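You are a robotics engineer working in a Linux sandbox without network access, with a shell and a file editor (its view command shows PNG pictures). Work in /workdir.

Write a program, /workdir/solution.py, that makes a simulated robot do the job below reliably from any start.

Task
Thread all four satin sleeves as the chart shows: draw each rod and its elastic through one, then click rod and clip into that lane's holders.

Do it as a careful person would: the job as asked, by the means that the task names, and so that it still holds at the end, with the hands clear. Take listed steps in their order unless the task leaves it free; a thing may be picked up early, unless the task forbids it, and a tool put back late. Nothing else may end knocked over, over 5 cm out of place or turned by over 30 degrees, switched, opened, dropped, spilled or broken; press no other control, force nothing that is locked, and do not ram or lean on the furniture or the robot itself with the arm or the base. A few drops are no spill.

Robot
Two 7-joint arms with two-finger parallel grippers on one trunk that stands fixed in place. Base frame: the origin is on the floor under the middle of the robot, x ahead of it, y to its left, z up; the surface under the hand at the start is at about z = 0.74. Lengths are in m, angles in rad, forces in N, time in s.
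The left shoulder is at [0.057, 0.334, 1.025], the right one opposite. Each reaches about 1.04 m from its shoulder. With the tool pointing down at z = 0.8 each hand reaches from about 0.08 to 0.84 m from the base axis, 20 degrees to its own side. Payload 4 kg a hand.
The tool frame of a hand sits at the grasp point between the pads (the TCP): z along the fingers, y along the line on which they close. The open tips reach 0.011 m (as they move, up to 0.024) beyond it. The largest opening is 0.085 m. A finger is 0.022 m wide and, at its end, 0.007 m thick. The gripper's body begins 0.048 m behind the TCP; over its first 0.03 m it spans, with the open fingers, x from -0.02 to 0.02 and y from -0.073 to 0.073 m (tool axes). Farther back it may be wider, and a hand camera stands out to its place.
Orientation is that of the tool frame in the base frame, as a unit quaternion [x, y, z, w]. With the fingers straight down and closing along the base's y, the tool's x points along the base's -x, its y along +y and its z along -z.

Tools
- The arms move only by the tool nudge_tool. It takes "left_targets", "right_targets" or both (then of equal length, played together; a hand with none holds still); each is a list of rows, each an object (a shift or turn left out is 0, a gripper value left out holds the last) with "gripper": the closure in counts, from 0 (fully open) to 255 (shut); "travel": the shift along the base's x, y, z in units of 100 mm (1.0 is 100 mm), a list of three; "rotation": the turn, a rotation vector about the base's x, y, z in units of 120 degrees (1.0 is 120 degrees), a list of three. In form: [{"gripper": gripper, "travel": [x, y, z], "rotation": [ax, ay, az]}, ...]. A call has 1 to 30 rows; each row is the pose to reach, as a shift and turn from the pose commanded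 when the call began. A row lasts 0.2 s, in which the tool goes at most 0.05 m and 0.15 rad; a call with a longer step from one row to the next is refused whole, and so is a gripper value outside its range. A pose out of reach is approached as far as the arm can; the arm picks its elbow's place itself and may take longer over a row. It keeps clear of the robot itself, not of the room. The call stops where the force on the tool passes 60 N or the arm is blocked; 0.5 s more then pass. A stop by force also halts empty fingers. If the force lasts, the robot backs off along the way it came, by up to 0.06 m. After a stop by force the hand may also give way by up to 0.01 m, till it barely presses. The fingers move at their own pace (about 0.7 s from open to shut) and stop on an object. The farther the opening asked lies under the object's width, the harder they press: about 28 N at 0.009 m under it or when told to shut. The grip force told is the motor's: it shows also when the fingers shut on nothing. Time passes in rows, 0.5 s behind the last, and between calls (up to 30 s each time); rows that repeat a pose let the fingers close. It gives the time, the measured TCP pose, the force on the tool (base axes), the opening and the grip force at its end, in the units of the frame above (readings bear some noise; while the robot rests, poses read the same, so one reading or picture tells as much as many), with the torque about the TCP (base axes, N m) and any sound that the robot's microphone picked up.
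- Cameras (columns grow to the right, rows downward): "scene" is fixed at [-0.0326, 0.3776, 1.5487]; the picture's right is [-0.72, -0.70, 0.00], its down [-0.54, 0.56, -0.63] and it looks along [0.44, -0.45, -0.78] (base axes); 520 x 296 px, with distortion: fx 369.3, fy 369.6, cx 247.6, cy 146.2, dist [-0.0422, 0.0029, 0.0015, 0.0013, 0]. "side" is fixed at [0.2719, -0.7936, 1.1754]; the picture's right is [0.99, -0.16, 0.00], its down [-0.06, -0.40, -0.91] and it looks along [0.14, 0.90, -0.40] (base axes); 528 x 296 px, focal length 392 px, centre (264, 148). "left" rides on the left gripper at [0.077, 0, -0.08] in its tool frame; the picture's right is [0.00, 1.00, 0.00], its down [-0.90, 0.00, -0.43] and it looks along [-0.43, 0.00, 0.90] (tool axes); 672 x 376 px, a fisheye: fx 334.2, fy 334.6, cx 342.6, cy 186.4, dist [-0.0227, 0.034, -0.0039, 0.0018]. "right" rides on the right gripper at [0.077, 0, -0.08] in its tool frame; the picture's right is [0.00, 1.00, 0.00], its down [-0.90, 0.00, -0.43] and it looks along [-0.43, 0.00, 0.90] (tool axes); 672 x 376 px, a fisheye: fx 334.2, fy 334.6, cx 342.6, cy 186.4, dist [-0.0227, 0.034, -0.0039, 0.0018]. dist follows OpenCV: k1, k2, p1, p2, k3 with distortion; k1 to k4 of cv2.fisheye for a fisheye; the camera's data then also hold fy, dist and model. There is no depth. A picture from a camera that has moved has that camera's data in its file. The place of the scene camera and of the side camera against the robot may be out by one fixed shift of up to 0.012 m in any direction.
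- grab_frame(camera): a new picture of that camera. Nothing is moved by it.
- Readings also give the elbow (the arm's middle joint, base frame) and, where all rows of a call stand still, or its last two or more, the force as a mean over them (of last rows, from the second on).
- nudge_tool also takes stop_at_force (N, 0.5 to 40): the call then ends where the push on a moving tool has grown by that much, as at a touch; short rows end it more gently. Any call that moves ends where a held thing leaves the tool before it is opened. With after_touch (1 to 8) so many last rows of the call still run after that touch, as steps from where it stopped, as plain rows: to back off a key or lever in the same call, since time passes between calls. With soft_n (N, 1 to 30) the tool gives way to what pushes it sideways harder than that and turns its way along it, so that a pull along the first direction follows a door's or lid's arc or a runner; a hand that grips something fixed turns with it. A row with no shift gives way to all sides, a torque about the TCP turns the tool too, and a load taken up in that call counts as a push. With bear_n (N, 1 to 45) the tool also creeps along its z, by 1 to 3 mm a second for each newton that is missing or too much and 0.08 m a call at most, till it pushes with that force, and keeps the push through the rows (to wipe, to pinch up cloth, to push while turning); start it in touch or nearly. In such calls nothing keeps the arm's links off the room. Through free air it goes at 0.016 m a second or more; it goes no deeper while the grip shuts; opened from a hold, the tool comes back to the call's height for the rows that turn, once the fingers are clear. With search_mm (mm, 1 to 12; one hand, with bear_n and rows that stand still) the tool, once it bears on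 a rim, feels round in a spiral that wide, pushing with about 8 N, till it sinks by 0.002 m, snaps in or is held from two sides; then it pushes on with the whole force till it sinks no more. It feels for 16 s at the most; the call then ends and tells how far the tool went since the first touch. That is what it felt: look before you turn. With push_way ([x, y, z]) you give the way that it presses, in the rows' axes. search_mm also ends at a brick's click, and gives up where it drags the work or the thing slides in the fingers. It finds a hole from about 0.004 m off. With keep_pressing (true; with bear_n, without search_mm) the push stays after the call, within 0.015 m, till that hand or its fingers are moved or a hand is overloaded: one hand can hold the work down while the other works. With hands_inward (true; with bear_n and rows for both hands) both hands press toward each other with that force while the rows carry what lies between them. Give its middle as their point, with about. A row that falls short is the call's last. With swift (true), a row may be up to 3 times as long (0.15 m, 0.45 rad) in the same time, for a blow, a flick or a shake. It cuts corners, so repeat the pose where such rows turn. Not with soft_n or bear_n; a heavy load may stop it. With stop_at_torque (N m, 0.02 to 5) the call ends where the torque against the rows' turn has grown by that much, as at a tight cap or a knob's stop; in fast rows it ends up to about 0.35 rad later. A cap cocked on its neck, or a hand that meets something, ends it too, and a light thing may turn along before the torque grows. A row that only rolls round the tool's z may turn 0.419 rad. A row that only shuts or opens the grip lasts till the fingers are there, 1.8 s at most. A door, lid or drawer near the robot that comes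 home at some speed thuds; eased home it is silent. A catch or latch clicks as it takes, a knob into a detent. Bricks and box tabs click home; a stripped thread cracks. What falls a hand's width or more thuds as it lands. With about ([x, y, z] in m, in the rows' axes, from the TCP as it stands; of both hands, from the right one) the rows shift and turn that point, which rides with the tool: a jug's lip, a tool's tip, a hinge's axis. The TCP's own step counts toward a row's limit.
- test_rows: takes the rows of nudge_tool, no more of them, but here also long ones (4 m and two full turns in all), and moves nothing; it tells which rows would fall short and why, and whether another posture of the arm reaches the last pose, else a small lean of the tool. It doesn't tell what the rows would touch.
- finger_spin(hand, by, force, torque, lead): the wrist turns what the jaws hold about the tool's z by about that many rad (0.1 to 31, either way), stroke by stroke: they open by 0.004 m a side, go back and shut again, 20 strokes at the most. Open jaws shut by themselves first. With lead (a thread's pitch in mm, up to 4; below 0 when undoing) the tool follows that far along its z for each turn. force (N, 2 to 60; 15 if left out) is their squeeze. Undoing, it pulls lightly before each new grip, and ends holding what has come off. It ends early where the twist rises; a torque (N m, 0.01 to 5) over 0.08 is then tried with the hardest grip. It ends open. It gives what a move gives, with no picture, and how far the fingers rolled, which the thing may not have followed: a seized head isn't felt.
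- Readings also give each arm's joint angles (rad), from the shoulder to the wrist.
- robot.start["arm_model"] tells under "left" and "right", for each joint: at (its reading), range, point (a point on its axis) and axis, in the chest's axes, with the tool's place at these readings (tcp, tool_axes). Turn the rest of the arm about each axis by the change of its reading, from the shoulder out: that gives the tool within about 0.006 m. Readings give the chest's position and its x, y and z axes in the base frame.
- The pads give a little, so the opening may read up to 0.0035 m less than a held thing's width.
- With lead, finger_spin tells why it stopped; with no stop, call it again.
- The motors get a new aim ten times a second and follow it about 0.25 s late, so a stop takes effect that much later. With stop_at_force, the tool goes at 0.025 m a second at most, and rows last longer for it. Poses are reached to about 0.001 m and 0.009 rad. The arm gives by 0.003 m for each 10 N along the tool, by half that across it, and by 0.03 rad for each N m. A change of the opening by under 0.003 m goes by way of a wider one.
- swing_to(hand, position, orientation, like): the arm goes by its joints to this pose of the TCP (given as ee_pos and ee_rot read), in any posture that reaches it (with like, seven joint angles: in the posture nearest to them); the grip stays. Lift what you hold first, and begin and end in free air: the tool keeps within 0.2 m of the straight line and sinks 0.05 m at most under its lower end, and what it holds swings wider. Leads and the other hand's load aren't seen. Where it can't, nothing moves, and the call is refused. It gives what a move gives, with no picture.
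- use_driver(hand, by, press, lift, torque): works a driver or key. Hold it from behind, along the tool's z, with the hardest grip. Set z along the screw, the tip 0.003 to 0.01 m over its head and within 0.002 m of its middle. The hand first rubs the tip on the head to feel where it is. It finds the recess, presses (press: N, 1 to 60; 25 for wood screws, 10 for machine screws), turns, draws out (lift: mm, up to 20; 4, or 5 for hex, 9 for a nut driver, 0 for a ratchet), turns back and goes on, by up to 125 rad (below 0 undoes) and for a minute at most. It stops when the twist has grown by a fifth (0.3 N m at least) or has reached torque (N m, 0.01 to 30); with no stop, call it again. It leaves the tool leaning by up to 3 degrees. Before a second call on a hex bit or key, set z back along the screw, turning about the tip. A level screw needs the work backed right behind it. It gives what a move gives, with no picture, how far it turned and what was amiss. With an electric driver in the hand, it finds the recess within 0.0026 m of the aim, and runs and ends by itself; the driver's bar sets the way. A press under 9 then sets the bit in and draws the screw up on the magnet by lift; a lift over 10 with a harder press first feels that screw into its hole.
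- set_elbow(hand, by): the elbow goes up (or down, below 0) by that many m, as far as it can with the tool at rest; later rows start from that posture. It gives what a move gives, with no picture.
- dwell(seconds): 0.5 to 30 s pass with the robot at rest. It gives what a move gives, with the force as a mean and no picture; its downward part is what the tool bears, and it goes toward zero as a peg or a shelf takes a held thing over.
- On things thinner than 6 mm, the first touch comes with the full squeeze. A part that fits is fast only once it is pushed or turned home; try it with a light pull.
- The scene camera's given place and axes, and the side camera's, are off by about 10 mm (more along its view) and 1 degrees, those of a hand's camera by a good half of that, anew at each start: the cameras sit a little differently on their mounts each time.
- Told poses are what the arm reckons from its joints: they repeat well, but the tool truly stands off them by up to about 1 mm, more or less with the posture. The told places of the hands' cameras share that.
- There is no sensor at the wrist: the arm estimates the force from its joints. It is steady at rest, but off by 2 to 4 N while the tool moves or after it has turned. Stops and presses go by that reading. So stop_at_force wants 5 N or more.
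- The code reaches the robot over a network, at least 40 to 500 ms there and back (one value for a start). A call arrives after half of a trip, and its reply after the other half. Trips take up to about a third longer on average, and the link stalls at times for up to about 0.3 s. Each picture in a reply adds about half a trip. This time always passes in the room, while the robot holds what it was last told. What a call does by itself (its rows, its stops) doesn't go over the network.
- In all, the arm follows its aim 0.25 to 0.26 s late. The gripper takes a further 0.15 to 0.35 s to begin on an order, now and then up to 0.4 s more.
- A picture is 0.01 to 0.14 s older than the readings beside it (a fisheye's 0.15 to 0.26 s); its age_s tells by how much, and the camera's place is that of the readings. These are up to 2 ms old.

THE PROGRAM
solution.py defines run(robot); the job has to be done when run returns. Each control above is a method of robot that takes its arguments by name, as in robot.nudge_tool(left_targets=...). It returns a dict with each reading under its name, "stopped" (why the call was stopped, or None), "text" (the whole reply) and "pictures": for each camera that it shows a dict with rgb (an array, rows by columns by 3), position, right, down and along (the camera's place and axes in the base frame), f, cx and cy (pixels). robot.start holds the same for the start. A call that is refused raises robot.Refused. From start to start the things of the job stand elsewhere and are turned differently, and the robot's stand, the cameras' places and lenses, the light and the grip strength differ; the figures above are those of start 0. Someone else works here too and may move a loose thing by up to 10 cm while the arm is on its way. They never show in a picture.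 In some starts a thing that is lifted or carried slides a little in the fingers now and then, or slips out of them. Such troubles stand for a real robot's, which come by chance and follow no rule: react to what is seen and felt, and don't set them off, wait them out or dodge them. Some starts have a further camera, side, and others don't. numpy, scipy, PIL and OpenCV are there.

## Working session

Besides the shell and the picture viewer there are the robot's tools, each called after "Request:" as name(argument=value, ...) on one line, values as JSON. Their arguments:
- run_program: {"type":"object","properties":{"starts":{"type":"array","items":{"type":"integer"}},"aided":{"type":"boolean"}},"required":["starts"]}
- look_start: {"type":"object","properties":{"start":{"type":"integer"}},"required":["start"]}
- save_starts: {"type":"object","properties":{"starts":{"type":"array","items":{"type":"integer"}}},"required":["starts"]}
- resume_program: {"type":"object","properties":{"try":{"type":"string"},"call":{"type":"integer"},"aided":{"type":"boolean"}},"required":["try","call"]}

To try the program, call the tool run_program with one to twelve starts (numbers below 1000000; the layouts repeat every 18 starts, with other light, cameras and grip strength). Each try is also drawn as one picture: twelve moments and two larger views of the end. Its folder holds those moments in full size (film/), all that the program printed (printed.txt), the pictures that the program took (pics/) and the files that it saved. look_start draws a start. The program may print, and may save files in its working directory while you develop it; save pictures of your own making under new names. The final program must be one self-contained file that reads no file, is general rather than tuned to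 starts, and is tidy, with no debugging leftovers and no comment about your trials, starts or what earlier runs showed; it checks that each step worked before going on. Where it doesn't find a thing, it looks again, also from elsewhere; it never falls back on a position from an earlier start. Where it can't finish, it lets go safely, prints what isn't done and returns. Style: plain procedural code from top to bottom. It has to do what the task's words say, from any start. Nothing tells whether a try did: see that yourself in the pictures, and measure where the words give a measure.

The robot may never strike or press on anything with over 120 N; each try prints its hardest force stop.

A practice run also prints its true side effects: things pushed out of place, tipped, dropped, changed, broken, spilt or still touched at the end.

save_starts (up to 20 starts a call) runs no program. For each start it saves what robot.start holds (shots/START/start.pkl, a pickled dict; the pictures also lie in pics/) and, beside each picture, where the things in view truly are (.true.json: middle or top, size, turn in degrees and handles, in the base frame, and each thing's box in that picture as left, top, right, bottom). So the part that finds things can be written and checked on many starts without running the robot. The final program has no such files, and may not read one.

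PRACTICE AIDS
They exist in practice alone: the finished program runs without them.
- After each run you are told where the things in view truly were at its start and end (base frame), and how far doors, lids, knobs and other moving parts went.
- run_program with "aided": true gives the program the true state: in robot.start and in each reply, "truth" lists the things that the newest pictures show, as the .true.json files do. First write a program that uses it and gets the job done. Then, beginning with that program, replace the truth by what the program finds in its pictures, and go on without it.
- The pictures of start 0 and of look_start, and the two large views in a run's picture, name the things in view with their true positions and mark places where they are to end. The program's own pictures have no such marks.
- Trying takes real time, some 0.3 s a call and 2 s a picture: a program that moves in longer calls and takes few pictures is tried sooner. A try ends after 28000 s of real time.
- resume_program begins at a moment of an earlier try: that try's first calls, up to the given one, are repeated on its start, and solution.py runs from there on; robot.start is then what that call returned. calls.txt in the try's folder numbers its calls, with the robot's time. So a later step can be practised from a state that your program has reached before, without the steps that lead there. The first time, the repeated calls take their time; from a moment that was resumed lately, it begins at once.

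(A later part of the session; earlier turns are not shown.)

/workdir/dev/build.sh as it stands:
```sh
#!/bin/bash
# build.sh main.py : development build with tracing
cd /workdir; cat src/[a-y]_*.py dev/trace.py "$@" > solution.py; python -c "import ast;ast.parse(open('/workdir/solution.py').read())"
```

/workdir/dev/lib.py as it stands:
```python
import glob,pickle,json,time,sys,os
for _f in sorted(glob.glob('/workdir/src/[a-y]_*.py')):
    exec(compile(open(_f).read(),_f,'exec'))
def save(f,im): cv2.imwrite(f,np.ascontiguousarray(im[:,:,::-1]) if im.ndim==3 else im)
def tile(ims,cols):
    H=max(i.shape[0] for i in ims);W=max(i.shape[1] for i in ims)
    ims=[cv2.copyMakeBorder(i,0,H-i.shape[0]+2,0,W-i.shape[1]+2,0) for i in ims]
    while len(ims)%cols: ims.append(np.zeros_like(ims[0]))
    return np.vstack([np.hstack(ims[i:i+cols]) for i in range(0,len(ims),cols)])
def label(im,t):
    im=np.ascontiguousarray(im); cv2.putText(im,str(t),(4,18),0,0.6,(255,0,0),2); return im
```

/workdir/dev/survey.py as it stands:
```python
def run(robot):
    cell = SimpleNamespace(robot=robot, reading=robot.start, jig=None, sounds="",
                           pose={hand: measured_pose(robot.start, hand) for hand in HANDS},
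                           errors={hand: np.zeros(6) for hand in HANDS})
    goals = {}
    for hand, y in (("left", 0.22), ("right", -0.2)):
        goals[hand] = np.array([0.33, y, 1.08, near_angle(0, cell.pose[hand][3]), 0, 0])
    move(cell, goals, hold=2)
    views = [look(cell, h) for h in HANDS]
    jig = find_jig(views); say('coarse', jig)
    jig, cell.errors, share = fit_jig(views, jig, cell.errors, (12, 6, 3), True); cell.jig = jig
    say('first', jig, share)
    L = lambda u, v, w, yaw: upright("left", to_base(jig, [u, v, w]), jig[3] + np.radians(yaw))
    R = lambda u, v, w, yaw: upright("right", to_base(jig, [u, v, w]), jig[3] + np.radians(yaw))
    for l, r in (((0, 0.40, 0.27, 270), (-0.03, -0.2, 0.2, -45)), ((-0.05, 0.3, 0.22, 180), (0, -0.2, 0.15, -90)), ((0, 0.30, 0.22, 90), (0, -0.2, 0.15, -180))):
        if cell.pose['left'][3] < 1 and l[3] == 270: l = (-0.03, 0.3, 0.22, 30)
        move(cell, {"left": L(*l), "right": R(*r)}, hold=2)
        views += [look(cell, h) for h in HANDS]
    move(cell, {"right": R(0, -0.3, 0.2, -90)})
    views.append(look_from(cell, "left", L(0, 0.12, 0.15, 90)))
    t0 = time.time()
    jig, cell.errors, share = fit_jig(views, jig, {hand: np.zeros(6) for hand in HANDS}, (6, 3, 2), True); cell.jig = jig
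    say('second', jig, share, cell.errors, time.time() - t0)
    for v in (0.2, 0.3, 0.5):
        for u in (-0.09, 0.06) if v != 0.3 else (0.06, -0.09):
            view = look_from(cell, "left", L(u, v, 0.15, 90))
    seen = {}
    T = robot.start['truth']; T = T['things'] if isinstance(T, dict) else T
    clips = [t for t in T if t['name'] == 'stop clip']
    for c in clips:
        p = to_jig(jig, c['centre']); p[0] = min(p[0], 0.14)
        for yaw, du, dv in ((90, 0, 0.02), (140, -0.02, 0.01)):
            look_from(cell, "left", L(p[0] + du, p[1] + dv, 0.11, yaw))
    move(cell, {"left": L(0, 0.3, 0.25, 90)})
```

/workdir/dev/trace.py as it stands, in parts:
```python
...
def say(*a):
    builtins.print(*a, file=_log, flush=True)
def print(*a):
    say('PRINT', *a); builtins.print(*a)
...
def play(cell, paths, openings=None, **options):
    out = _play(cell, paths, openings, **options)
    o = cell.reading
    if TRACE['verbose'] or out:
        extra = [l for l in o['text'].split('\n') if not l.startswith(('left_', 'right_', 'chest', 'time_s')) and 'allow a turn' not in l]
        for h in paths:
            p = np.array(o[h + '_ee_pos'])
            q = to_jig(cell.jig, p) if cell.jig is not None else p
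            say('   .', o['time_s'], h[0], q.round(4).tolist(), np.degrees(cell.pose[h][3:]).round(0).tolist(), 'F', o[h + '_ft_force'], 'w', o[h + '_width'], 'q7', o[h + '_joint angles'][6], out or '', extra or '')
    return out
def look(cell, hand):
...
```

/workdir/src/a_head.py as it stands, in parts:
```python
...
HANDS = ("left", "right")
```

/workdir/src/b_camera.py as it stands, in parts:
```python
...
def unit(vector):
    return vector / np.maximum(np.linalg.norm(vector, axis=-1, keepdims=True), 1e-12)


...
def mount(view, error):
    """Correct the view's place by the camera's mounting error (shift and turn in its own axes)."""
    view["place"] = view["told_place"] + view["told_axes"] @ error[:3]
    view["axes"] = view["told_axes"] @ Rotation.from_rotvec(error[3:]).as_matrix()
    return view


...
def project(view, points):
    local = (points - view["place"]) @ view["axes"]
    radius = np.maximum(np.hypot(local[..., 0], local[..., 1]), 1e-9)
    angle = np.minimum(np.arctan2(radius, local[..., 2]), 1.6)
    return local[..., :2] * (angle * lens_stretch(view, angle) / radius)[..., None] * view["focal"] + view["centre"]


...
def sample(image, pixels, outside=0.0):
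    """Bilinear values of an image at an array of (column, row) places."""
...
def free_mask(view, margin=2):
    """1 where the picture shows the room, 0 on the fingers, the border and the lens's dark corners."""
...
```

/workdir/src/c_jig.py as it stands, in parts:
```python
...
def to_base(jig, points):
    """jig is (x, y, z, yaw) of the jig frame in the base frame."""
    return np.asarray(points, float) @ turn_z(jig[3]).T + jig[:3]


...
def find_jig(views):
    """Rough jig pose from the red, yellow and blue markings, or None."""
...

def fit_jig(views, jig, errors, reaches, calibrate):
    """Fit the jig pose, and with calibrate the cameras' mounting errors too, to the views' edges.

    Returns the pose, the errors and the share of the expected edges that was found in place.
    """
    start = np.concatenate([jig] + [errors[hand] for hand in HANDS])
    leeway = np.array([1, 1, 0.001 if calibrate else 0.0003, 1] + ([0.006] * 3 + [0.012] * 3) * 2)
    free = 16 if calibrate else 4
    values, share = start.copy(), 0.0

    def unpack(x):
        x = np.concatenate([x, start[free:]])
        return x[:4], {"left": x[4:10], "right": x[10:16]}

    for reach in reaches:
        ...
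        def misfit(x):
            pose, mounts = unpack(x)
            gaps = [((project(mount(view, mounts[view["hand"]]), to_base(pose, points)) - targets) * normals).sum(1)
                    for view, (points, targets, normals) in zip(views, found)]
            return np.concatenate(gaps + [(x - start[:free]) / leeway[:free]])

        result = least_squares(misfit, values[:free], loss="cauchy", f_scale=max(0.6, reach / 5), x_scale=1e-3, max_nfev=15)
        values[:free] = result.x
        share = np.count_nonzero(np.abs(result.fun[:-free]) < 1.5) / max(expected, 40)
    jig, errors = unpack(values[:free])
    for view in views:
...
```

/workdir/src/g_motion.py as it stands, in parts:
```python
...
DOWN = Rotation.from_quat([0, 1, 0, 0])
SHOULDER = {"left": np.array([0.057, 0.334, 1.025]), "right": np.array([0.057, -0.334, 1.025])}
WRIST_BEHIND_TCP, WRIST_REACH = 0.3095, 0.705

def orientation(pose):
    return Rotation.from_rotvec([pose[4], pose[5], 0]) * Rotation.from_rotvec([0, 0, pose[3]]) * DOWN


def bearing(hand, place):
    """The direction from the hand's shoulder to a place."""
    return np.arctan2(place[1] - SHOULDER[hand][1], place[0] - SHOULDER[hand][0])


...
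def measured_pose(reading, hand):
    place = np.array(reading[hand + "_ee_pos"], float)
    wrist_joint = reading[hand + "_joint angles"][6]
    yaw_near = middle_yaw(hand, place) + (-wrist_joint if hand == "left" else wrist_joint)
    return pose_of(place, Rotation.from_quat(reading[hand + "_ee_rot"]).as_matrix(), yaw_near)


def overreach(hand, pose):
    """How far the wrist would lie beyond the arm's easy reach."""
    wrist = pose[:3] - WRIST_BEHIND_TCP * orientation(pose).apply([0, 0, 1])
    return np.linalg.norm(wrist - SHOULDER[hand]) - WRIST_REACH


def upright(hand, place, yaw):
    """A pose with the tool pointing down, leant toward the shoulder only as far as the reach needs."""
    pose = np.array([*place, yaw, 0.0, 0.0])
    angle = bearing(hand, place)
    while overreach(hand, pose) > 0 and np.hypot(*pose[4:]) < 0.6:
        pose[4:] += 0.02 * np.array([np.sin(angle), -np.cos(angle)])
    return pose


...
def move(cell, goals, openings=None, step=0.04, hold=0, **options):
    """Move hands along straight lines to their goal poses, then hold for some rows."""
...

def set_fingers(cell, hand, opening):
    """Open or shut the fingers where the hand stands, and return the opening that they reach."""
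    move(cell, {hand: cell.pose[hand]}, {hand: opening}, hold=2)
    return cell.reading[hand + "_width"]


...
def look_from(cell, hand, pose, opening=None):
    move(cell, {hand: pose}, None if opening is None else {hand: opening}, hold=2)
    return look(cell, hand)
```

View /workdir/runs/010_start3/film.png

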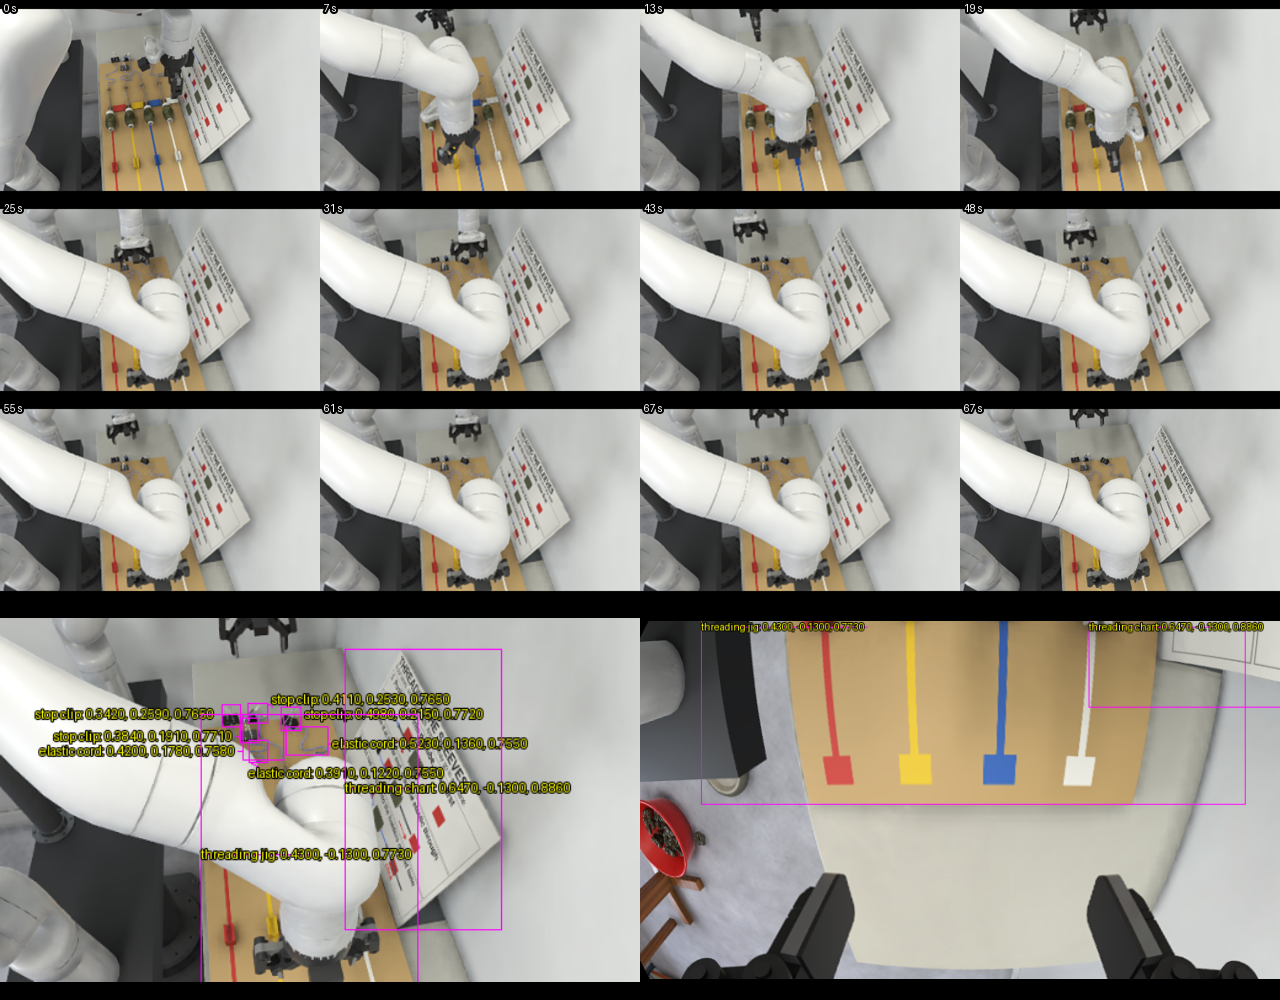

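```bash
cd /workdir; python - <<'E'
s=open('src/c_jig.py').read()
s=s.replace('''def fit_jig(views''','''def softened(gaps, scale):
    """Residuals whose squares grow only slowly beyond the scale, so that outliers count for little."""
    return np.sign(gaps) * scale * np.sqrt(np.log1p((gaps / scale) ** 2))


def fit_jig(views''')
s=s.replace('''            return np.concatenate(gaps + [(x - start[:free]) / leeway[:free]])

        result = least_squares(misfit, values[:free], loss="cauchy", f_scale=max(0.6, reach / 5), x_scale=1e-3, max_nfev=15)
        values[:free] = result.x
        share = np.count_nonzero(np.abs(result.fun[:-free]) < 1.5) / max(expected, 40)
''','''            return np.concatenate([softened(np.concatenate(gaps), scale), (x - start[:free]) / leeway[:free]])

        scale = max(0.6, reach / 5)
        result = least_squares(misfit, values[:free], x_scale=1e-3, max_nfev=15)
        values[:free] = result.x
        share = np.count_nonzero(np.abs(result.fun[:-free]) < softened(1.5, scale)) / max(expected, 40)
''')
s=s.replace("0.001 if calibrate else 0.0003, 1]","0.0003 if calibrate else 0.0001, 1]").replace("[0.006] * 3 + [0.012] * 3","[0.004] * 3 + [0.008] * 3")
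open('src/c_jig.py','w').write(s)
s=open('src/g_motion.py').read()
s=s.replace("WRIST_BEHIND_TCP, WRIST_REACH = 0.3095, 0.705","WRIST_BEHIND_TCP, WRIST_RANGE = 0.3095, (0.275, 0.705)")
s=s.replace('''def overreach(hand, pose):
    """How far the wrist would lie beyond the arm's easy reach."""
    wrist = pose[:3] - WRIST_BEHIND_TCP * orientation(pose).apply([0, 0, 1])
    return np.linalg.norm(wrist - SHOULDER[hand]) - WRIST_REACH
''','''def wrist_offset(hand, pose):
    return pose[:3] - WRIST_BEHIND_TCP * orientation(pose).apply([0, 0, 1]) - SHOULDER[hand]


def overreach(hand, pose):
    """How far the wrist would lie beyond the arm's easy reach; below 0 where it is too near."""
    distance = np.linalg.norm(wrist_offset(hand, pose))
    return distance - np.clip(distance, *WRIST_RANGE)
''')
s=s.replace('''leant toward the shoulder only as far as the reach needs."""''','''leant only as far as the reach needs."""''')
s=s.replace('''    while overreach(hand, pose) > 0 and np.hypot(*pose[4:]) < 0.6:
        pose[4:] += 0.02 * np.array([np.sin(angle), -np.cos(angle)])
''','''    way = np.sign(overreach(hand, pose))
    while way * overreach(hand, pose) > 0 and np.hypot(*pose[4:]) < 0.6:
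        pose[4:] += way * 0.02 * np.array([np.sin(angle), -np.cos(angle)])
''')
s=s.replace('''def set_fingers(''','''def elbow_offset(cell, hand):
    """How far the elbow stands off the upright plane through shoulder and wrist."""
    across = unit(np.cross([0, 0, 1], wrist_offset(hand, cell.pose[hand])))
    return (np.array(cell.reading[hand + "_elbow"]) - SHOULDER[hand]) @ across


def raise_elbow(cell, hand):
    """Keep the elbow up, where it is clear of the walls."""
    if abs(elbow_offset(cell, hand)) > 0.13:
        cell.reading = cell.robot.set_elbow(hand=hand, by=0.2)


def take_posture(cell, hand):
    """Bring the arm into its elbow-up posture with the hand facing ahead; it has to be in free air."""
    place, sign = cell.pose[hand][:3], 1 if hand == "left" else -1
    angle = bearing(hand, place)
    like = [-sign * angle, 0.2, 0.0, 1.6, 0.0, 1.35, np.pi + sign * angle]
    if np.abs(np.array(cell.reading[hand + "_joint angles"]) - like).max() > 1.2:
        cell.reading = cell.robot.swing_to(hand=hand, position=place.tolist(), orientation=DOWN.as_quat().tolist(), like=like)
        cell.pose[hand] = measured_pose(cell.reading, hand)
    raise_elbow(cell, hand)


def set_fingers(''')
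open('src/g_motion.py','w').write(s)
s=open('dev/trace.py').read()
s=s.replace("'q7', o[h + '_joint angles'][6]","'q', np.round(o[h + '_joint angles'],1).tolist(), 'el', round(elbow_offset(cell,h),2)")
open('dev/trace.py','w').write(s)
s=open('dev/survey.py').read()
s=s.replace('''    views = [look(cell, h) for h in HANDS]
    jig = find''','''    for h in HANDS: take_posture(cell, h)
    move(cell, {h: cell.pose[h] for h in HANDS})
    views = [look(cell, h) for h in HANDS]
    jig = find''').replace("    say('first', jig, share)","    say('first', jig, share)\n    assert abs(jig[2]-0.752)<0.003 and share>0.5")
s=s.replace("            view = look_from(cell, \"left\", L(u, v, 0.15, 90))","            view = look_from(cell, \"left\", L(u, v, 0.15, 90)); raise_elbow(cell,'left')")
open('dev/survey.py','w').write(s)
E
cat > /tmp/t.py <<'E'
exec(open('/workdir/dev/lib.py').read())
for r in sorted(glob.glob('runs/009_start*')+glob.glob('runs/010_start*')):
    s=int(r.split('start')[1])
    V=[load(r,i) for i in range(9)]
    for v in V: mount(v,np.zeros(6))
    T=[t for t in json.load(open(f'shots/{s}/pics/000_scene.true.json'))['things'] if t['name']=='threading jig'][0]
    j=find_jig(V[:2]); z={h:np.zeros(6) for h in HANDS}
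    j1,e,sh1=fit_jig(V[:2],j,z,(12,6,3),True)
    j2,e,sh=fit_jig(V,j1,e,(6,3,2),True)
    print(s,((j[:2]-T['centre'][:2])*1000).round(0),((j1[:2]-T['centre'][:2])*1000).round(1),round(j1[2],4),round(sh1,2),((j2[:2]-T['centre'][:2])*1000).round(1),round(j2[2],4),np.degrees(j2[3]).round(1),round(sh,2),(e['left']*1000).round(0),(e['right']*1000).round(0))
    pickle.dump((j2,e),open(r+'/cal.pk','wb'))
E
cat >> dev/lib.py <<'E'
def load(r,i,cal=None):
    v=pickle.load(open(f'{r}/v{i:03d}.pkl','rb'))
    v['log']=np.log(cv2.GaussianBlur(v["rgb"].astype(np.float32), (0, 0), 0.7) + 8)
    if cal is not None: mount(v,cal[v['hand']])
    v['free']=free_mask(v)
    return v
E
python /tmp/t.py; dev/build.sh dev/survey.py
```

```text
14 [-6.  1.] [ 0.4 -2.8] 0.752 0.94 [-1.3  1. ] 0.752 -0.2 0.91 [ 0. -5. -6. -5.  1. -6.] [  2.   2.  -2. -14.   4. -10.]
2 [ 2. -5.] [-3.6 -4.6] 0.752 0.87 [-1.7  0.8] 0.7521 0.8 0.92 [ 5. -1. -2. -2.  7. -2.] [ 2. -4. 10.  2.  2.  1.]
8 [ 5. -3.] [ 3.7 -4.7] 0.752 0.91 [-0.4  1.2] 0.752 -0.1 0.89 [  9.   3.   0.   5.   4. -13.] [ 1. -7. -6.  3. -3.  3.]
0 [5. 2.] [4.4 4.3] 0.752 0.93 [0.  0.9] 0.752 0.0 0.94 [ -3.  -8.   5. -10.  -3.  -1.] [-3. -3. -5. -3. -2. 14.]
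1 [-4. -2.] [-0.6 -1.7] 0.752 0.95 [-0.5 -0.4] 0.752 -0.2 0.92 [-2. -5. -2. -3.  7. -9.] [ -1.   2.  -3. -13.   9.  -7.]
10 [-2.  3.] [-1.3 -3.9] 0.7519 0.96 [-0.3  0.6] 0.7519 0.2 0.93 [  4.  -3. -10.  -0.   2. -14.] [ 2.  5. -6.  7. -1. -3.]
11 [-7.  1.] [-3.7 -0.2] 0.752 0.95 [0.6 0.2] 0.752 -0.1 0.91 [ -3.   6.   1.   3. -13.  -3.] [ 4.  5.  1. -4. -1. 10.]
12 [-2. -3.] [-0.7 -2.7] 0.752 0.93 [-0.7  0.4] 0.752 -0.1 0.89 [  3.  -0.  -0.   3.  -1. -11.] [ 2.  0.  4. -4.  2. 13.]
15 [-2.  1.] [ 0.5 -1.1] 0.752 0.95 [-0.7 -0.6] 0.752 -0.1 0.9 [ 5.  2.  0.  3. -1. -3.] [ -6.  -6.   2. -13.   3.  -6.]
3 [-3.  1.] [-4.7  1.8] 0.7521 0.93 [-0.8  1. ] 0.7521 -0.1 0.94 [-1.  3.  5. -1.  3.  5.] [-1. -4. 12. -8. -8. -6.]
4 [ 2. -3.] [-1.6 -2.8] 0.752 0.91 [0.3 0.1] 0.752 -0.6 0.88 [ 6.  1.  1. -4.  7.  3.] [-2.  0.  1.  6.  0. 15.]
5 [-1.  1.] [-6.4 -1.1] 0.7521 0.92 [-0.  -0.4] 0.7521 -0.3 0.92 [  5.  -2.  10. -16.  -2.  -1.] [-5.  0.  7.  4. -4.  2.]
6 [ 1. -5.] [ 2.8 -0.6] 0.7519 0.92 [-0.3 -0. ] 0.7519 0.0 0.92 [-4.  3. -7.  6. -1.  2.] [  6.  -0. -10.   1.   8.   2.]
7 [ 6. -1.] [-2.3  0.5] 0.7521 0.9 [0.3 0.9] 0.7521 -0.8 0.91 [-3.  6.  6.  8. -9.  5.] [ 5. -8. 11.  2. -1. -3.]
9 [0. 7.] [0.5 1.2] 0.752 0.93 [ 0.2 -0.9] 0.752 0.3 0.89 [-5. -2. -6.  3.  1. -2.] [ -1.   1.   6.   1. -14.  -8.]
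```

Request:
run_program(starts=[1,3,5,6,10,13,16,17], aided=true)

```text
start 1: the program ran to its end; ended at 88 s after 47 calls; force stops 0; side effects: none; picture: runs/011_start1/film.png
truly, at the start (base frame, m): elastic cord middle [0.406, 0.179, 0.755]; stop clip middle [0.399, 0.248, 0.771], turned -90.0 degrees; jig rod middle [0.392, 0.063, 0.766], turned -90.0 degrees; elastic cord middle [0.474, 0.198, 0.755]; stop clip middle [0.467, 0.311, 0.765], turned -117.0 degrees; jig rod middle [0.468, 0.062, 0.766], turned -90.0 degrees; elastic cord middle [0.611, 0.172, 0.755]; stop clip middle [0.724, 0.178, 0.759], turned 166.0 degrees; jig rod middle [0.544, 0.062, 0.766], turned -90.0 degrees; elastic cord middle [0.596, 0.205, 0.755]; stop clip middle [0.613, 0.318, 0.763], turned -130.0 degrees; jig rod middle [0.62, 0.061, 0.766], turned -90.0 degrees; threading jig middle [0.518, -0.073, 0.773], turned -90.0 degrees; threading chart middle [0.747, -0.08, 0.886], turned -90.0 degrees
truly, at the end (base frame, m): elastic cord middle [0.406, 0.179, 0.755]; stop clip middle [0.399, 0.248, 0.771], turned -90.0 degrees; jig rod middle [0.392, 0.063, 0.766], turned -90.0 degrees; elastic cord middle [0.474, 0.198, 0.755]; stop clip middle [0.467, 0.311, 0.765], turned -117.0 degrees; jig rod middle [0.468, 0.062, 0.766], turned -90.0 degrees; elastic cord middle [0.611, 0.172, 0.755]; stop clip middle [0.724, 0.178, 0.759], turned 166.0 degrees; jig rod middle [0.544, 0.062, 0.766], turned -90.0 degrees; elastic cord middle [0.596, 0.205, 0.755]; stop clip middle [0.613, 0.318, 0.763], turned -130.0 degrees; jig rod middle [0.62, 0.061, 0.766], turned -90.0 degrees; threading jig middle [0.518, -0.073, 0.773], turned -90.0 degrees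; threading chart middle [0.747, -0.08, 0.886], turned -90.0 degrees

start 3: the program ran to its end; ended at 75 s after 47 calls; force stops 0; side effects: none; picture: runs/011_start3/film.png
truly, at the start (base frame, m): elastic cord middle [0.321, 0.145, 0.755]; stop clip middle [0.342, 0.259, 0.765], turned -83.0 degrees; jig rod middle [0.302, 0.005, 0.766], turned -90.0 degrees; elastic cord middle [0.391, 0.122, 0.755]; stop clip middle [0.384, 0.191, 0.771], turned -90.0 degrees; jig rod middle [0.378, 0.005, 0.766], turned -90.0 degrees; elastic cord middle [0.42, 0.178, 0.758]; stop clip middle [0.411, 0.253, 0.765], turned -179.0 degrees; jig rod middle [0.454, 0.005, 0.766], turned -90.0 degrees; elastic cord middle [0.523, 0.136, 0.755]; stop clip middle [0.498, 0.215, 0.772], turned -135.0 degrees; jig rod middle [0.53, 0.005, 0.766], turned -90.0 degrees; threading chart middle [0.647, -0.13, 0.886], turned -90.0 degrees; threading jig middle [0.43, -0.13, 0.773], turned -90.0 degrees
truly, at the end (base frame, m): elastic cord middle [0.321, 0.145, 0.755]; stop clip middle [0.342, 0.259, 0.765], turned -83.0 degrees; jig rod middle [0.302, 0.005, 0.766], turned -90.0 degrees; elastic cord middle [0.391, 0.122, 0.755]; stop clip middle [0.384, 0.191, 0.771], turned -90.0 degrees; jig rod middle [0.378, 0.005, 0.766], turned -90.0 degrees; elastic cord middle [0.42, 0.178, 0.758]; stop clip middle [0.411, 0.253, 0.765], turned -179.0 degrees; jig rod middle [0.454, 0.005, 0.766], turned -90.0 degrees; elastic cord middle [0.523, 0.136, 0.755]; stop clip middle [0.498, 0.215, 0.772], turned -135.0 degrees; jig rod middle [0.53, 0.005, 0.766], turned -90.0 degrees; threading jig middle [0.43, -0.13, 0.773], turned -90.0 degrees; threading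 chart middle [0.647, -0.13, 0.886], turned -90.0 degrees

start 5: the program ran to its end; ended at 67 s after 47 calls; force stops 0; side effects: none; picture: runs/011_start5/film.png
truly, at the start (base frame, m): elastic cord middle [0.391, 0.083, 0.753]; stop clip middle [0.37, 0.176, 0.765], turned -151.0 degrees; jig rod middle [0.32, -0.037, 0.756], turned -142.0 degrees; elastic cord middle [0.378, 0.03, 0.755]; stop clip middle [0.376, 0.128, 0.771], turned -101.0 degrees; jig rod middle [0.367, -0.091, 0.767], turned -90.0 degrees; elastic cord middle [0.39, 0.075, 0.756]; stop clip middle [0.29, 0.144, 0.769], turned 29.0 degrees; jig rod middle [0.444, -0.091, 0.766], turned -90.0 degrees; elastic cord middle [0.553, 0.08, 0.753]; stop clip middle [0.605, 0.123, 0.766], turned 92.0 degrees; jig rod middle [0.52, -0.091, 0.766], turned -90.0 degrees; threading chart middle [0.647, -0.23, 0.886], turned -90.0 degrees; threading jig middle [0.419, -0.226, 0.773], turned -90.0 degrees
truly, at the end (base frame, m): elastic cord middle [0.391, 0.083, 0.753]; stop clip middle [0.37, 0.176, 0.765], turned -151.0 degrees; jig rod middle [0.32, -0.037, 0.756], turned -142.0 degrees; elastic cord middle [0.378, 0.03, 0.755]; stop clip middle [0.376, 0.128, 0.771], turned -101.0 degrees; jig rod middle [0.367, -0.091, 0.767], turned -90.0 degrees; elastic cord middle [0.39, 0.075, 0.756]; stop clip middle [0.29, 0.144, 0.769], turned 29.0 degrees; jig rod middle [0.444, -0.091, 0.766], turned -90.0 degrees; elastic cord middle [0.553, 0.08, 0.753]; stop clip middle [0.605, 0.123, 0.766], turned 92.0 degrees; jig rod middle [0.52, -0.091, 0.766], turned -90.0 degrees; threading jig middle [0.419, -0.226, 0.773], turned -90.0 degrees; threading chart middle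 [0.647, -0.23, 0.886], turned -90.0 degrees

start 6: the program ran to its end; ended at 62 s after 47 calls; force stops 0; side effects: none; picture: runs/011_start6/film.png
truly, at the start (base frame, m): elastic cord middle [0.375, 0.153, 0.755]; stop clip middle [0.362, 0.201, 0.771], turned -9.0 degrees; jig rod middle [0.347, -0.001, 0.766], turned -90.0 degrees; elastic cord middle [0.436, 0.115, 0.755]; stop clip middle [0.429, 0.184, 0.771], turned -90.0 degrees; jig rod middle [0.423, -0.001, 0.766], turned -90.0 degrees; elastic cord middle [0.5, 0.15, 0.755]; stop clip middle [0.5, 0.232, 0.771], turned -78.0 degrees; jig rod middle [0.499, -0.001, 0.766], turned -90.0 degrees; elastic cord middle [0.598, 0.136, 0.755]; stop clip middle [0.666, 0.224, 0.765], turned -156.0 degrees; jig rod middle [0.575, -0.001, 0.766], turned -90.0 degrees; threading chart middle [0.697, -0.13, 0.886], turned -90.0 degrees; threading jig middle [0.474, -0.136, 0.773], turned -90.0 degrees
truly, at the end (base frame, m): elastic cord middle [0.375, 0.153, 0.755]; stop clip middle [0.362, 0.201, 0.771], turned -9.0 degrees; jig rod middle [0.347, -0.001, 0.766], turned -90.0 degrees; elastic cord middle [0.436, 0.115, 0.755]; stop clip middle [0.429, 0.184, 0.771], turned -90.0 degrees; jig rod middle [0.423, -0.001, 0.766], turned -90.0 degrees; elastic cord middle [0.5, 0.15, 0.755]; stop clip middle [0.5, 0.232, 0.771], turned -78.0 degrees; jig rod middle [0.499, -0.001, 0.766], turned -90.0 degrees; elastic cord middle [0.598, 0.136, 0.755]; stop clip middle [0.666, 0.224, 0.765], turned -156.0 degrees; jig rod middle [0.575, -0.001, 0.766], turned -90.0 degrees; threading jig middle [0.474, -0.136, 0.773], turned -90.0 degrees; threading chart middle [0.697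, -0.13, 0.886], turned -90.0 degrees

start 10: the program ran to its end; ended at 54 s after 46 calls; force stops 0; side effects: none; picture: runs/011_start10/film.png
truly, at the start (base frame, m): elastic cord middle [0.506, 0.086, 0.755]; stop clip middle [0.629, 0.089, 0.759], turned 116.0 degrees; jig rod middle [0.313, 0.052, 0.754], turned -177.0 degrees; elastic cord middle [0.382, 0.09, 0.755]; stop clip middle [0.405, 0.174, 0.771], turned -173.0 degrees; jig rod middle [0.378, -0.045, 0.766], turned -90.0 degrees; elastic cord middle [0.538, 0.109, 0.753]; stop clip middle [0.605, 0.175, 0.768], turned 12.0 degrees; jig rod middle [0.454, -0.045, 0.766], turned -90.0 degrees; elastic cord middle [0.421, 0.118, 0.755]; stop clip middle [0.338, 0.216, 0.748], turned -84.0 degrees; jig rod middle [0.56, -0.007, 0.754], turned -56.0 degrees; threading jig middle [0.429, -0.18, 0.773], turned -90.0 degrees; threading chart middle [0.647, -0.18, 0.886], turned -90.0 degrees
truly, at the end (base frame, m): elastic cord middle [0.506, 0.086, 0.755]; stop clip middle [0.629, 0.089, 0.759], turned 116.0 degrees; jig rod middle [0.313, 0.052, 0.754], turned -177.0 degrees; elastic cord middle [0.382, 0.09, 0.755]; stop clip middle [0.405, 0.174, 0.771], turned -173.0 degrees; jig rod middle [0.378, -0.045, 0.766], turned -90.0 degrees; elastic cord middle [0.538, 0.109, 0.753]; stop clip middle [0.605, 0.175, 0.768], turned 12.0 degrees; jig rod middle [0.454, -0.045, 0.766], turned -90.0 degrees; elastic cord middle [0.421, 0.118, 0.755]; stop clip middle [0.338, 0.216, 0.748], turned -84.0 degrees; jig rod middle [0.56, -0.007, 0.754], turned -56.0 degrees; threading jig middle [0.429, -0.18, 0.773], turned -90.0 degrees; threading chart middle [0.647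, -0.18, 0.886], turned -90.0 degrees

start 13: the program ran to its end; ended at 82 s after 47 calls; force stops 0; side effects: none; picture: runs/011_start13/film.png
truly, at the start (base frame, m): elastic cord middle [0.274, 0.224, 0.752]; stop clip middle [0.267, 0.304, 0.761], turned 25.0 degrees; jig rod middle [0.25, 0.046, 0.766], turned -90.0 degrees; elastic cord middle [0.339, 0.163, 0.755]; stop clip middle [0.332, 0.232, 0.771], turned -90.0 degrees; jig rod middle [0.326, 0.046, 0.766], turned -90.0 degrees; elastic cord middle [0.493, 0.179, 0.753]; stop clip middle [0.561, 0.21, 0.768], turned -5.0 degrees; jig rod middle [0.402, 0.047, 0.766], turned -90.0 degrees; elastic cord middle [0.461, 0.228, 0.753]; stop clip middle [0.394, 0.322, 0.759], turned -10.0 degrees; jig rod middle [0.478, 0.047, 0.766], turned -90.0 degrees; threading chart middle [0.597, -0.08, 0.886], turned -90.0 degrees; threading jig middle [0.378, -0.089, 0.773], turned -90.0 degrees
truly, at the end (base frame, m): elastic cord middle [0.274, 0.224, 0.752]; stop clip middle [0.267, 0.304, 0.761], turned 25.0 degrees; jig rod middle [0.25, 0.046, 0.766], turned -90.0 degrees; elastic cord middle [0.339, 0.163, 0.755]; stop clip middle [0.332, 0.232, 0.771], turned -90.0 degrees; jig rod middle [0.326, 0.046, 0.766], turned -90.0 degrees; elastic cord middle [0.493, 0.179, 0.753]; stop clip middle [0.561, 0.21, 0.768], turned -5.0 degrees; jig rod middle [0.402, 0.047, 0.766], turned -90.0 degrees; elastic cord middle [0.461, 0.228, 0.753]; stop clip middle [0.394, 0.322, 0.759], turned -10.0 degrees; jig rod middle [0.478, 0.047, 0.766], turned -90.0 degrees; threading jig middle [0.378, -0.089, 0.773], turned -90.0 degrees; threading chart middle [0.597, -0.08, 0.886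], turned -90.0 degrees

start 16: the program ran to its end; ended at 60 s after 46 calls; force stops 0; side effects: none; picture: runs/011_start16/film.png
truly, at the start (base frame, m): elastic cord middle [0.288, 0.104, 0.755]; stop clip middle [0.271, 0.217, 0.764], turned -130.0 degrees; jig rod middle [0.293, -0.036, 0.766], turned -90.0 degrees; elastic cord middle [0.434, 0.131, 0.754]; stop clip middle [0.531, 0.21, 0.759], turned 163.0 degrees; jig rod middle [0.369, -0.035, 0.766], turned -90.0 degrees; elastic cord middle [0.534, 0.117, 0.754]; stop clip middle [0.609, 0.162, 0.762], turned 68.0 degrees; jig rod middle [0.445, -0.035, 0.766], turned -90.0 degrees; elastic cord middle [0.435, 0.125, 0.757]; stop clip middle [0.366, 0.224, 0.759], turned -124.0 degrees; jig rod middle [0.521, -0.034, 0.766], turned -90.0 degrees; threading chart middle [0.647, -0.18, 0.886], turned -90.0 degrees; threading jig middle [0.421, -0.17, 0.773], turned -90.0 degrees
truly, at the end (base frame, m): elastic cord middle [0.288, 0.104, 0.755]; stop clip middle [0.271, 0.217, 0.764], turned -130.0 degrees; jig rod middle [0.293, -0.036, 0.766], turned -90.0 degrees; elastic cord middle [0.434, 0.131, 0.754]; stop clip middle [0.531, 0.21, 0.759], turned 163.0 degrees; jig rod middle [0.369, -0.035, 0.766], turned -90.0 degrees; elastic cord middle [0.534, 0.117, 0.754]; stop clip middle [0.609, 0.162, 0.762], turned 68.0 degrees; jig rod middle [0.445, -0.035, 0.766], turned -90.0 degrees; elastic cord middle [0.435, 0.125, 0.757]; stop clip middle [0.366, 0.224, 0.759], turned -124.0 degrees; jig rod middle [0.521, -0.034, 0.766], turned -90.0 degrees; threading jig middle [0.421, -0.17, 0.773], turned -90.0 degrees; threading chart middle [0.647, -0.18, 0.886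], turned -90.0 degrees

start 17: the program ran to its end; ended at 92 s after 47 calls; force stops 0; side effects: none; picture: runs/011_start17/film.png
truly, at the start (base frame, m): elastic cord middle [0.267, 0.265, 0.752]; stop clip middle [0.268, 0.34, 0.761], turned 58.0 degrees; jig rod middle [0.246, 0.075, 0.766], turned -90.0 degrees; elastic cord middle [0.341, 0.194, 0.755]; stop clip middle [0.349, 0.288, 0.771], turned -86.0 degrees; jig rod middle [0.322, 0.076, 0.766], turned -90.0 degrees; elastic cord middle [0.474, 0.172, 0.754]; stop clip middle [0.576, 0.208, 0.759], turned -112.0 degrees; jig rod middle [0.398, 0.076, 0.766], turned -90.0 degrees; elastic cord middle [0.441, 0.227, 0.755]; stop clip middle [0.467, 0.334, 0.763], turned -141.0 degrees; jig rod middle [0.474, 0.076, 0.766], turned -90.0 degrees; threading chart middle [0.597, -0.08, 0.886], turned -90.0 degrees; threading jig middle [0.374, -0.059, 0.773], turned -90.0 degrees
truly, at the end (base frame, m): elastic cord middle [0.267, 0.265, 0.752]; stop clip middle [0.268, 0.34, 0.761], turned 58.0 degrees; jig rod middle [0.246, 0.075, 0.766], turned -90.0 degrees; elastic cord middle [0.341, 0.194, 0.755]; stop clip middle [0.349, 0.288, 0.771], turned -86.0 degrees; jig rod middle [0.322, 0.076, 0.766], turned -90.0 degrees; elastic cord middle [0.474, 0.172, 0.754]; stop clip middle [0.576, 0.208, 0.759], turned -112.0 degrees; jig rod middle [0.398, 0.076, 0.766], turned -90.0 degrees; elastic cord middle [0.441, 0.227, 0.755]; stop clip middle [0.467, 0.334, 0.763], turned -141.0 degrees; jig rod middle [0.474, 0.076, 0.766], turned -90.0 degrees; threading jig middle [0.374, -0.059, 0.773], turned -90.0 degrees; threading chart middle [0.597, -0.08, 0.886],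 turned -90.0 degrees
```

```bash
cd /workdir; grep -E "blocked|reach" runs/011*/log.txt | cut -c1-250; grep -E " l \[" runs/011_start3/log.txt | cut -c1-150; grep -E " r \[" runs/011_start3/log.txt | cut -c1-150
```

```text
   . 2.3 l [0.3297, 0.2199, 1.0799] [0.0, 0.0, 0.0] F [0.0, -0.1, -0.5] w 0.0851 q [2.2, -0.6, 1.1, 1.8, 0.6, 1.6, 2.0] el 0.23  
   . 8.7 l [0.3298, 0.2196, 1.0795] [0.0, 0.0, -0.0] F [0.4, -0.4, 1.4] w 0.0851 q [0.6, -0.1, 0.2, 1.8, 0.0, 1.4, 2.7] el 0.01  
   . 13.7 l [-0.0297, 0.3007, 0.2195] [30.0, 0.0, 0.0] F [-0.1, 1.8, 0.1] w 0.0851 q [0.6, 0.2, 0.2, 1.9, -0.0, 1.1, 2.2] el -0.01  
   . 20.5 l [-0.0497, 0.3004, 0.2197] [180.0, 0.0, 0.0] F [1.8, 6.8, 0.1] w 0.0851 q [0.9, 0.2, 0.5, 1.9, -0.1, 1.1, -0.3] el -0.03  
   . 25.1 l [-0.0001, 0.3005, 0.2193] [90.0, 0.0, 0.0] F [1.3, 5.8, -0.1] w 0.0851 q [0.6, 0.3, 0.2, 1.8, -0.1, 1.1, 1.2] el -0.02  
   . 31.5 l [0.0, 0.1202, 0.1493] [90.0, 0.0, 0.0] F [0.2, 5.4, 0.0] w 0.0851 q [0.9, 0.6, 0.2, 1.6, -0.1, 1.0, 0.9] el -0.02  
   . 35.1 l [-0.0902, 0.2005, 0.1496] [90.0, 0.0, 0.0] F [1.5, 4.9, -0.3] w 0.0851 q [0.9, 0.3, 0.2, 2.0, -0.1, 0.8, 0.9] el -0.02  
   . 37.6 l [0.0598, 0.2007, 0.1494] [90.0, 0.0, 0.0] F [1.7, 5.3, -0.2] w 0.0851 q [0.7, 0.6, 0.2, 1.5, -0.1, 1.0, 1.1] el -0.03  
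   . 39.9 l [0.0601, 0.3004, 0.1499] [90.0, 0.0, 0.0] F [0.8, 4.5, -0.1] w 0.0851 q [0.5, 0.5, 0.2, 1.7, -0.1, 1.0, 1.3] el -0.02  
   . 42.3 l [-0.0902, 0.3007, 0.1495] [90.0, 0.0, 0.0] F [2.1, 3.8, 0.4] w 0.0851 q [0.7, 0.2, 0.2, 2.1, -0.1, 0.8, 1.1] el -0.01  
   . 45.2 l [-0.0905, 0.5007, 0.1489] [90.0, 0.0, 0.0] F [0.8, 3.6, -0.2] w 0.0851 q [0.2, 0.2, 0.4, 2.2, -0.1, 0.8, 1.8] el -0.02  
   . 47.7 l [0.0603, 0.5001, 0.1496] [90.0, 0.0, 0.0] F [0.0, 4.5, 0.2] w 0.0851 q [0.2, 0.5, 0.4, 1.8, -0.2, 0.9, 1.9] el -0.04  
   . 50.4 l [-0.0877, 0.4081, 0.1097] [90.0, 0.0, 0.0] F [2.8, 5.5, 0.2] w 0.0851 q [0.4, 0.3, 0.3, 2.3, -0.2, 0.6, 1.6] el -0.03  
   . 53.5 l [-0.1077, 0.3978, 0.1097] [140.0, 0.0, 0.0] F [2.3, 7.3, 0.3] w 0.0851 q [0.7, 0.2, 0.6, 2.3, -0.2, 0.6, 0.8] el -0.04  
   . 56.6 l [-0.0452, 0.3399, 0.1098] [90.0, 0.0, 0.0] F [1.5, 5.8, 1.0] w 0.0851 q [0.6, 0.4, 0.3, 2.1, -0.2, 0.7, 1.4] el -0.03  
   . 59.7 l [-0.0654, 0.3303, 0.1095] [140.0, 0.0, 0.0] F [2.9, 7.1, -0.4] w 0.0851 q [0.8, 0.4, 0.5, 2.2, -0.3, 0.7, 0.6] el -0.05  
   . 62.8 l [-0.0187, 0.4024, 0.1095] [90.0, 0.0, 0.0] F [1.3, 3.8, 1.1] w 0.0851 q [0.4, 0.4, 0.3, 2.1, -0.2, 0.7, 1.6] el -0.03  
   . 65.9 l [-0.0386, 0.3919, 0.1098] [140.0, 0.0, 0.0] F [2.0, 7.3, -1.5] w 0.0851 q [0.6, 0.4, 0.5, 2.1, -0.3, 0.7, 0.8] el -0.06  
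   . 69.0 l [0.0681, 0.3648, 0.1095] [90.0, 0.0, 0.0] F [1.3, 5.2, -0.6] w 0.0851 q [0.4, 0.5, 0.3, 1.8, -0.2, 0.8, 1.6] el -0.04  
   . 72.1 l [0.0486, 0.3547, 0.1095] [140.0, 0.0, 0.0] F [0.9, 6.4, -0.1] w 0.0851 q [0.6, 0.5, 0.5, 1.9, -0.4, 0.8, 0.8] el -0.07  
   . 74.9 l [0.0001, 0.3001, 0.2503] [90.0, 0.0, 0.0] F [1.6, 5.3, -1.0] w 0.0851 q [0.7, 0.3, 0.3, 1.7, -0.1, 1.2, 1.3] el -0.02  
   . 2.3 r [0.3295, -0.1997, 1.0797] [0.0, 0.0, 0.0] F [1.6, 1.9, 0.3] w 0.0851 q [-0.4, -0.0, -0.8, 1.8, -0.0, 1.4, 2.7] el 0.0  
   . 8.7 r [0.33, -0.1998, 1.0796] [0.0, 0.0, 0.0] F [0.1, 2.3, 1.7] w 0.0851 q [-0.4, -0.0, -0.8, 1.8, -0.0, 1.4, 2.7] el 0.0  
   . 13.7 r [-0.0303, -0.2006, 0.1999] [-45.0, 0.0, 0.0] F [-0.8, 1.7, 3.5] w 0.0851 q [-0.5, 0.2, -0.6, 2.0, 0.2, 1.0, 2.2] el -0.05  
   . 20.5 r [-0.0001, -0.2006, 0.1503] [-90.0, 0.0, 0.0] F [-2.0, 1.6, 4.0] w 0.0851 q [-0.3, 0.4, -0.4, 2.0, 0.2, 0.8, 1.4] el -0.05  
   . 25.1 r [-0.0001, -0.1998, 0.1498] [-180.0, 0.0, 0.0] F [-1.8, -0.2, 4.5] w 0.0851 q [-0.0, 0.3, -0.0, 2.0, 0.0, 0.8, -0.0] el -0.01  
   . 29.3 r [0.0001, -0.3006, 0.1999] [-90.0, 0.0, 0.0] F [-0.2, 2.6, 2.5] w 0.0851 q [-0.5, 0.3, -0.3, 1.9, 0.1, 1.0, 1.7] el -0.03  
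```

```bash
cd /workdir; cat >> dev/lib.py <<'E'
SURVEY={s:(f'runs/011_start{s}' if s in (1,3,5,6,10,13,16,17) else f'runs/009_start{s}' if s in (2,8,14) else f'runs/010_start{s}') for s in range(18)}
def survey(s,ids=range(23)):
    r=SURVEY[s]
    if not os.path.exists(r+'/cal.pk'):
        V=[load(r,i) for i in range(9)]
        for v in V: mount(v,np.zeros(6))
        j=find_jig(V[:2]); z={h:np.zeros(6) for h in HANDS}
        j1,e,sh1=fit_jig(V[:2],j,z,(12,6,3),True); j2,e,sh=fit_jig(V,j1,e,(6,3,2),True)
        pickle.dump((j2,e),open(r+'/cal.pk','wb'))
    j,e=pickle.load(open(r+'/cal.pk','rb'))
    T=json.load(open(f'shots/{s}/pics/000_scene.true.json'))['things']
    return j,[load(r,i,e) for i in ids],T
def mosaic(j,V,ur=(-0.22,0.25),vr=(0.03,0.47),step=0.0008):
    U,W=np.meshgrid(np.arange(*ur,step),np.arange(*vr,step),indexing='ij')
    H=np.where((abs(U)<0.167)&(abs(W)<0.36),0.002,-0.010)
    P=to_base(j,np.stack([U,W,H],-1)); best=np.zeros(U.shape); out=np.zeros(U.shape+(3,),np.uint8)
    for v in V:
        px=project(v,P); d=P-v['place']; q=sample(v['free'],px)*(-d[...,2])/np.linalg.norm(d,axis=-1)**3
        m=q>best; best[m]=q[m]; out[m]=sample(v['rgb'],px)[m]
    return out
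E
cat > /tmp/t.py <<'E'
exec(open('/workdir/dev/lib.py').read())
ims=[]
for s in range(18):
    j,V,T=survey(s,[4,6,8,9,10,11,12,13,14])
    ims.append(label(mosaic(j,V),s))
save('v/a.png',tile(ims[:9],3)); save('v/b.png',tile(ims[9:],3))
E
python /tmp/t.py
```

```text
(no output)
```

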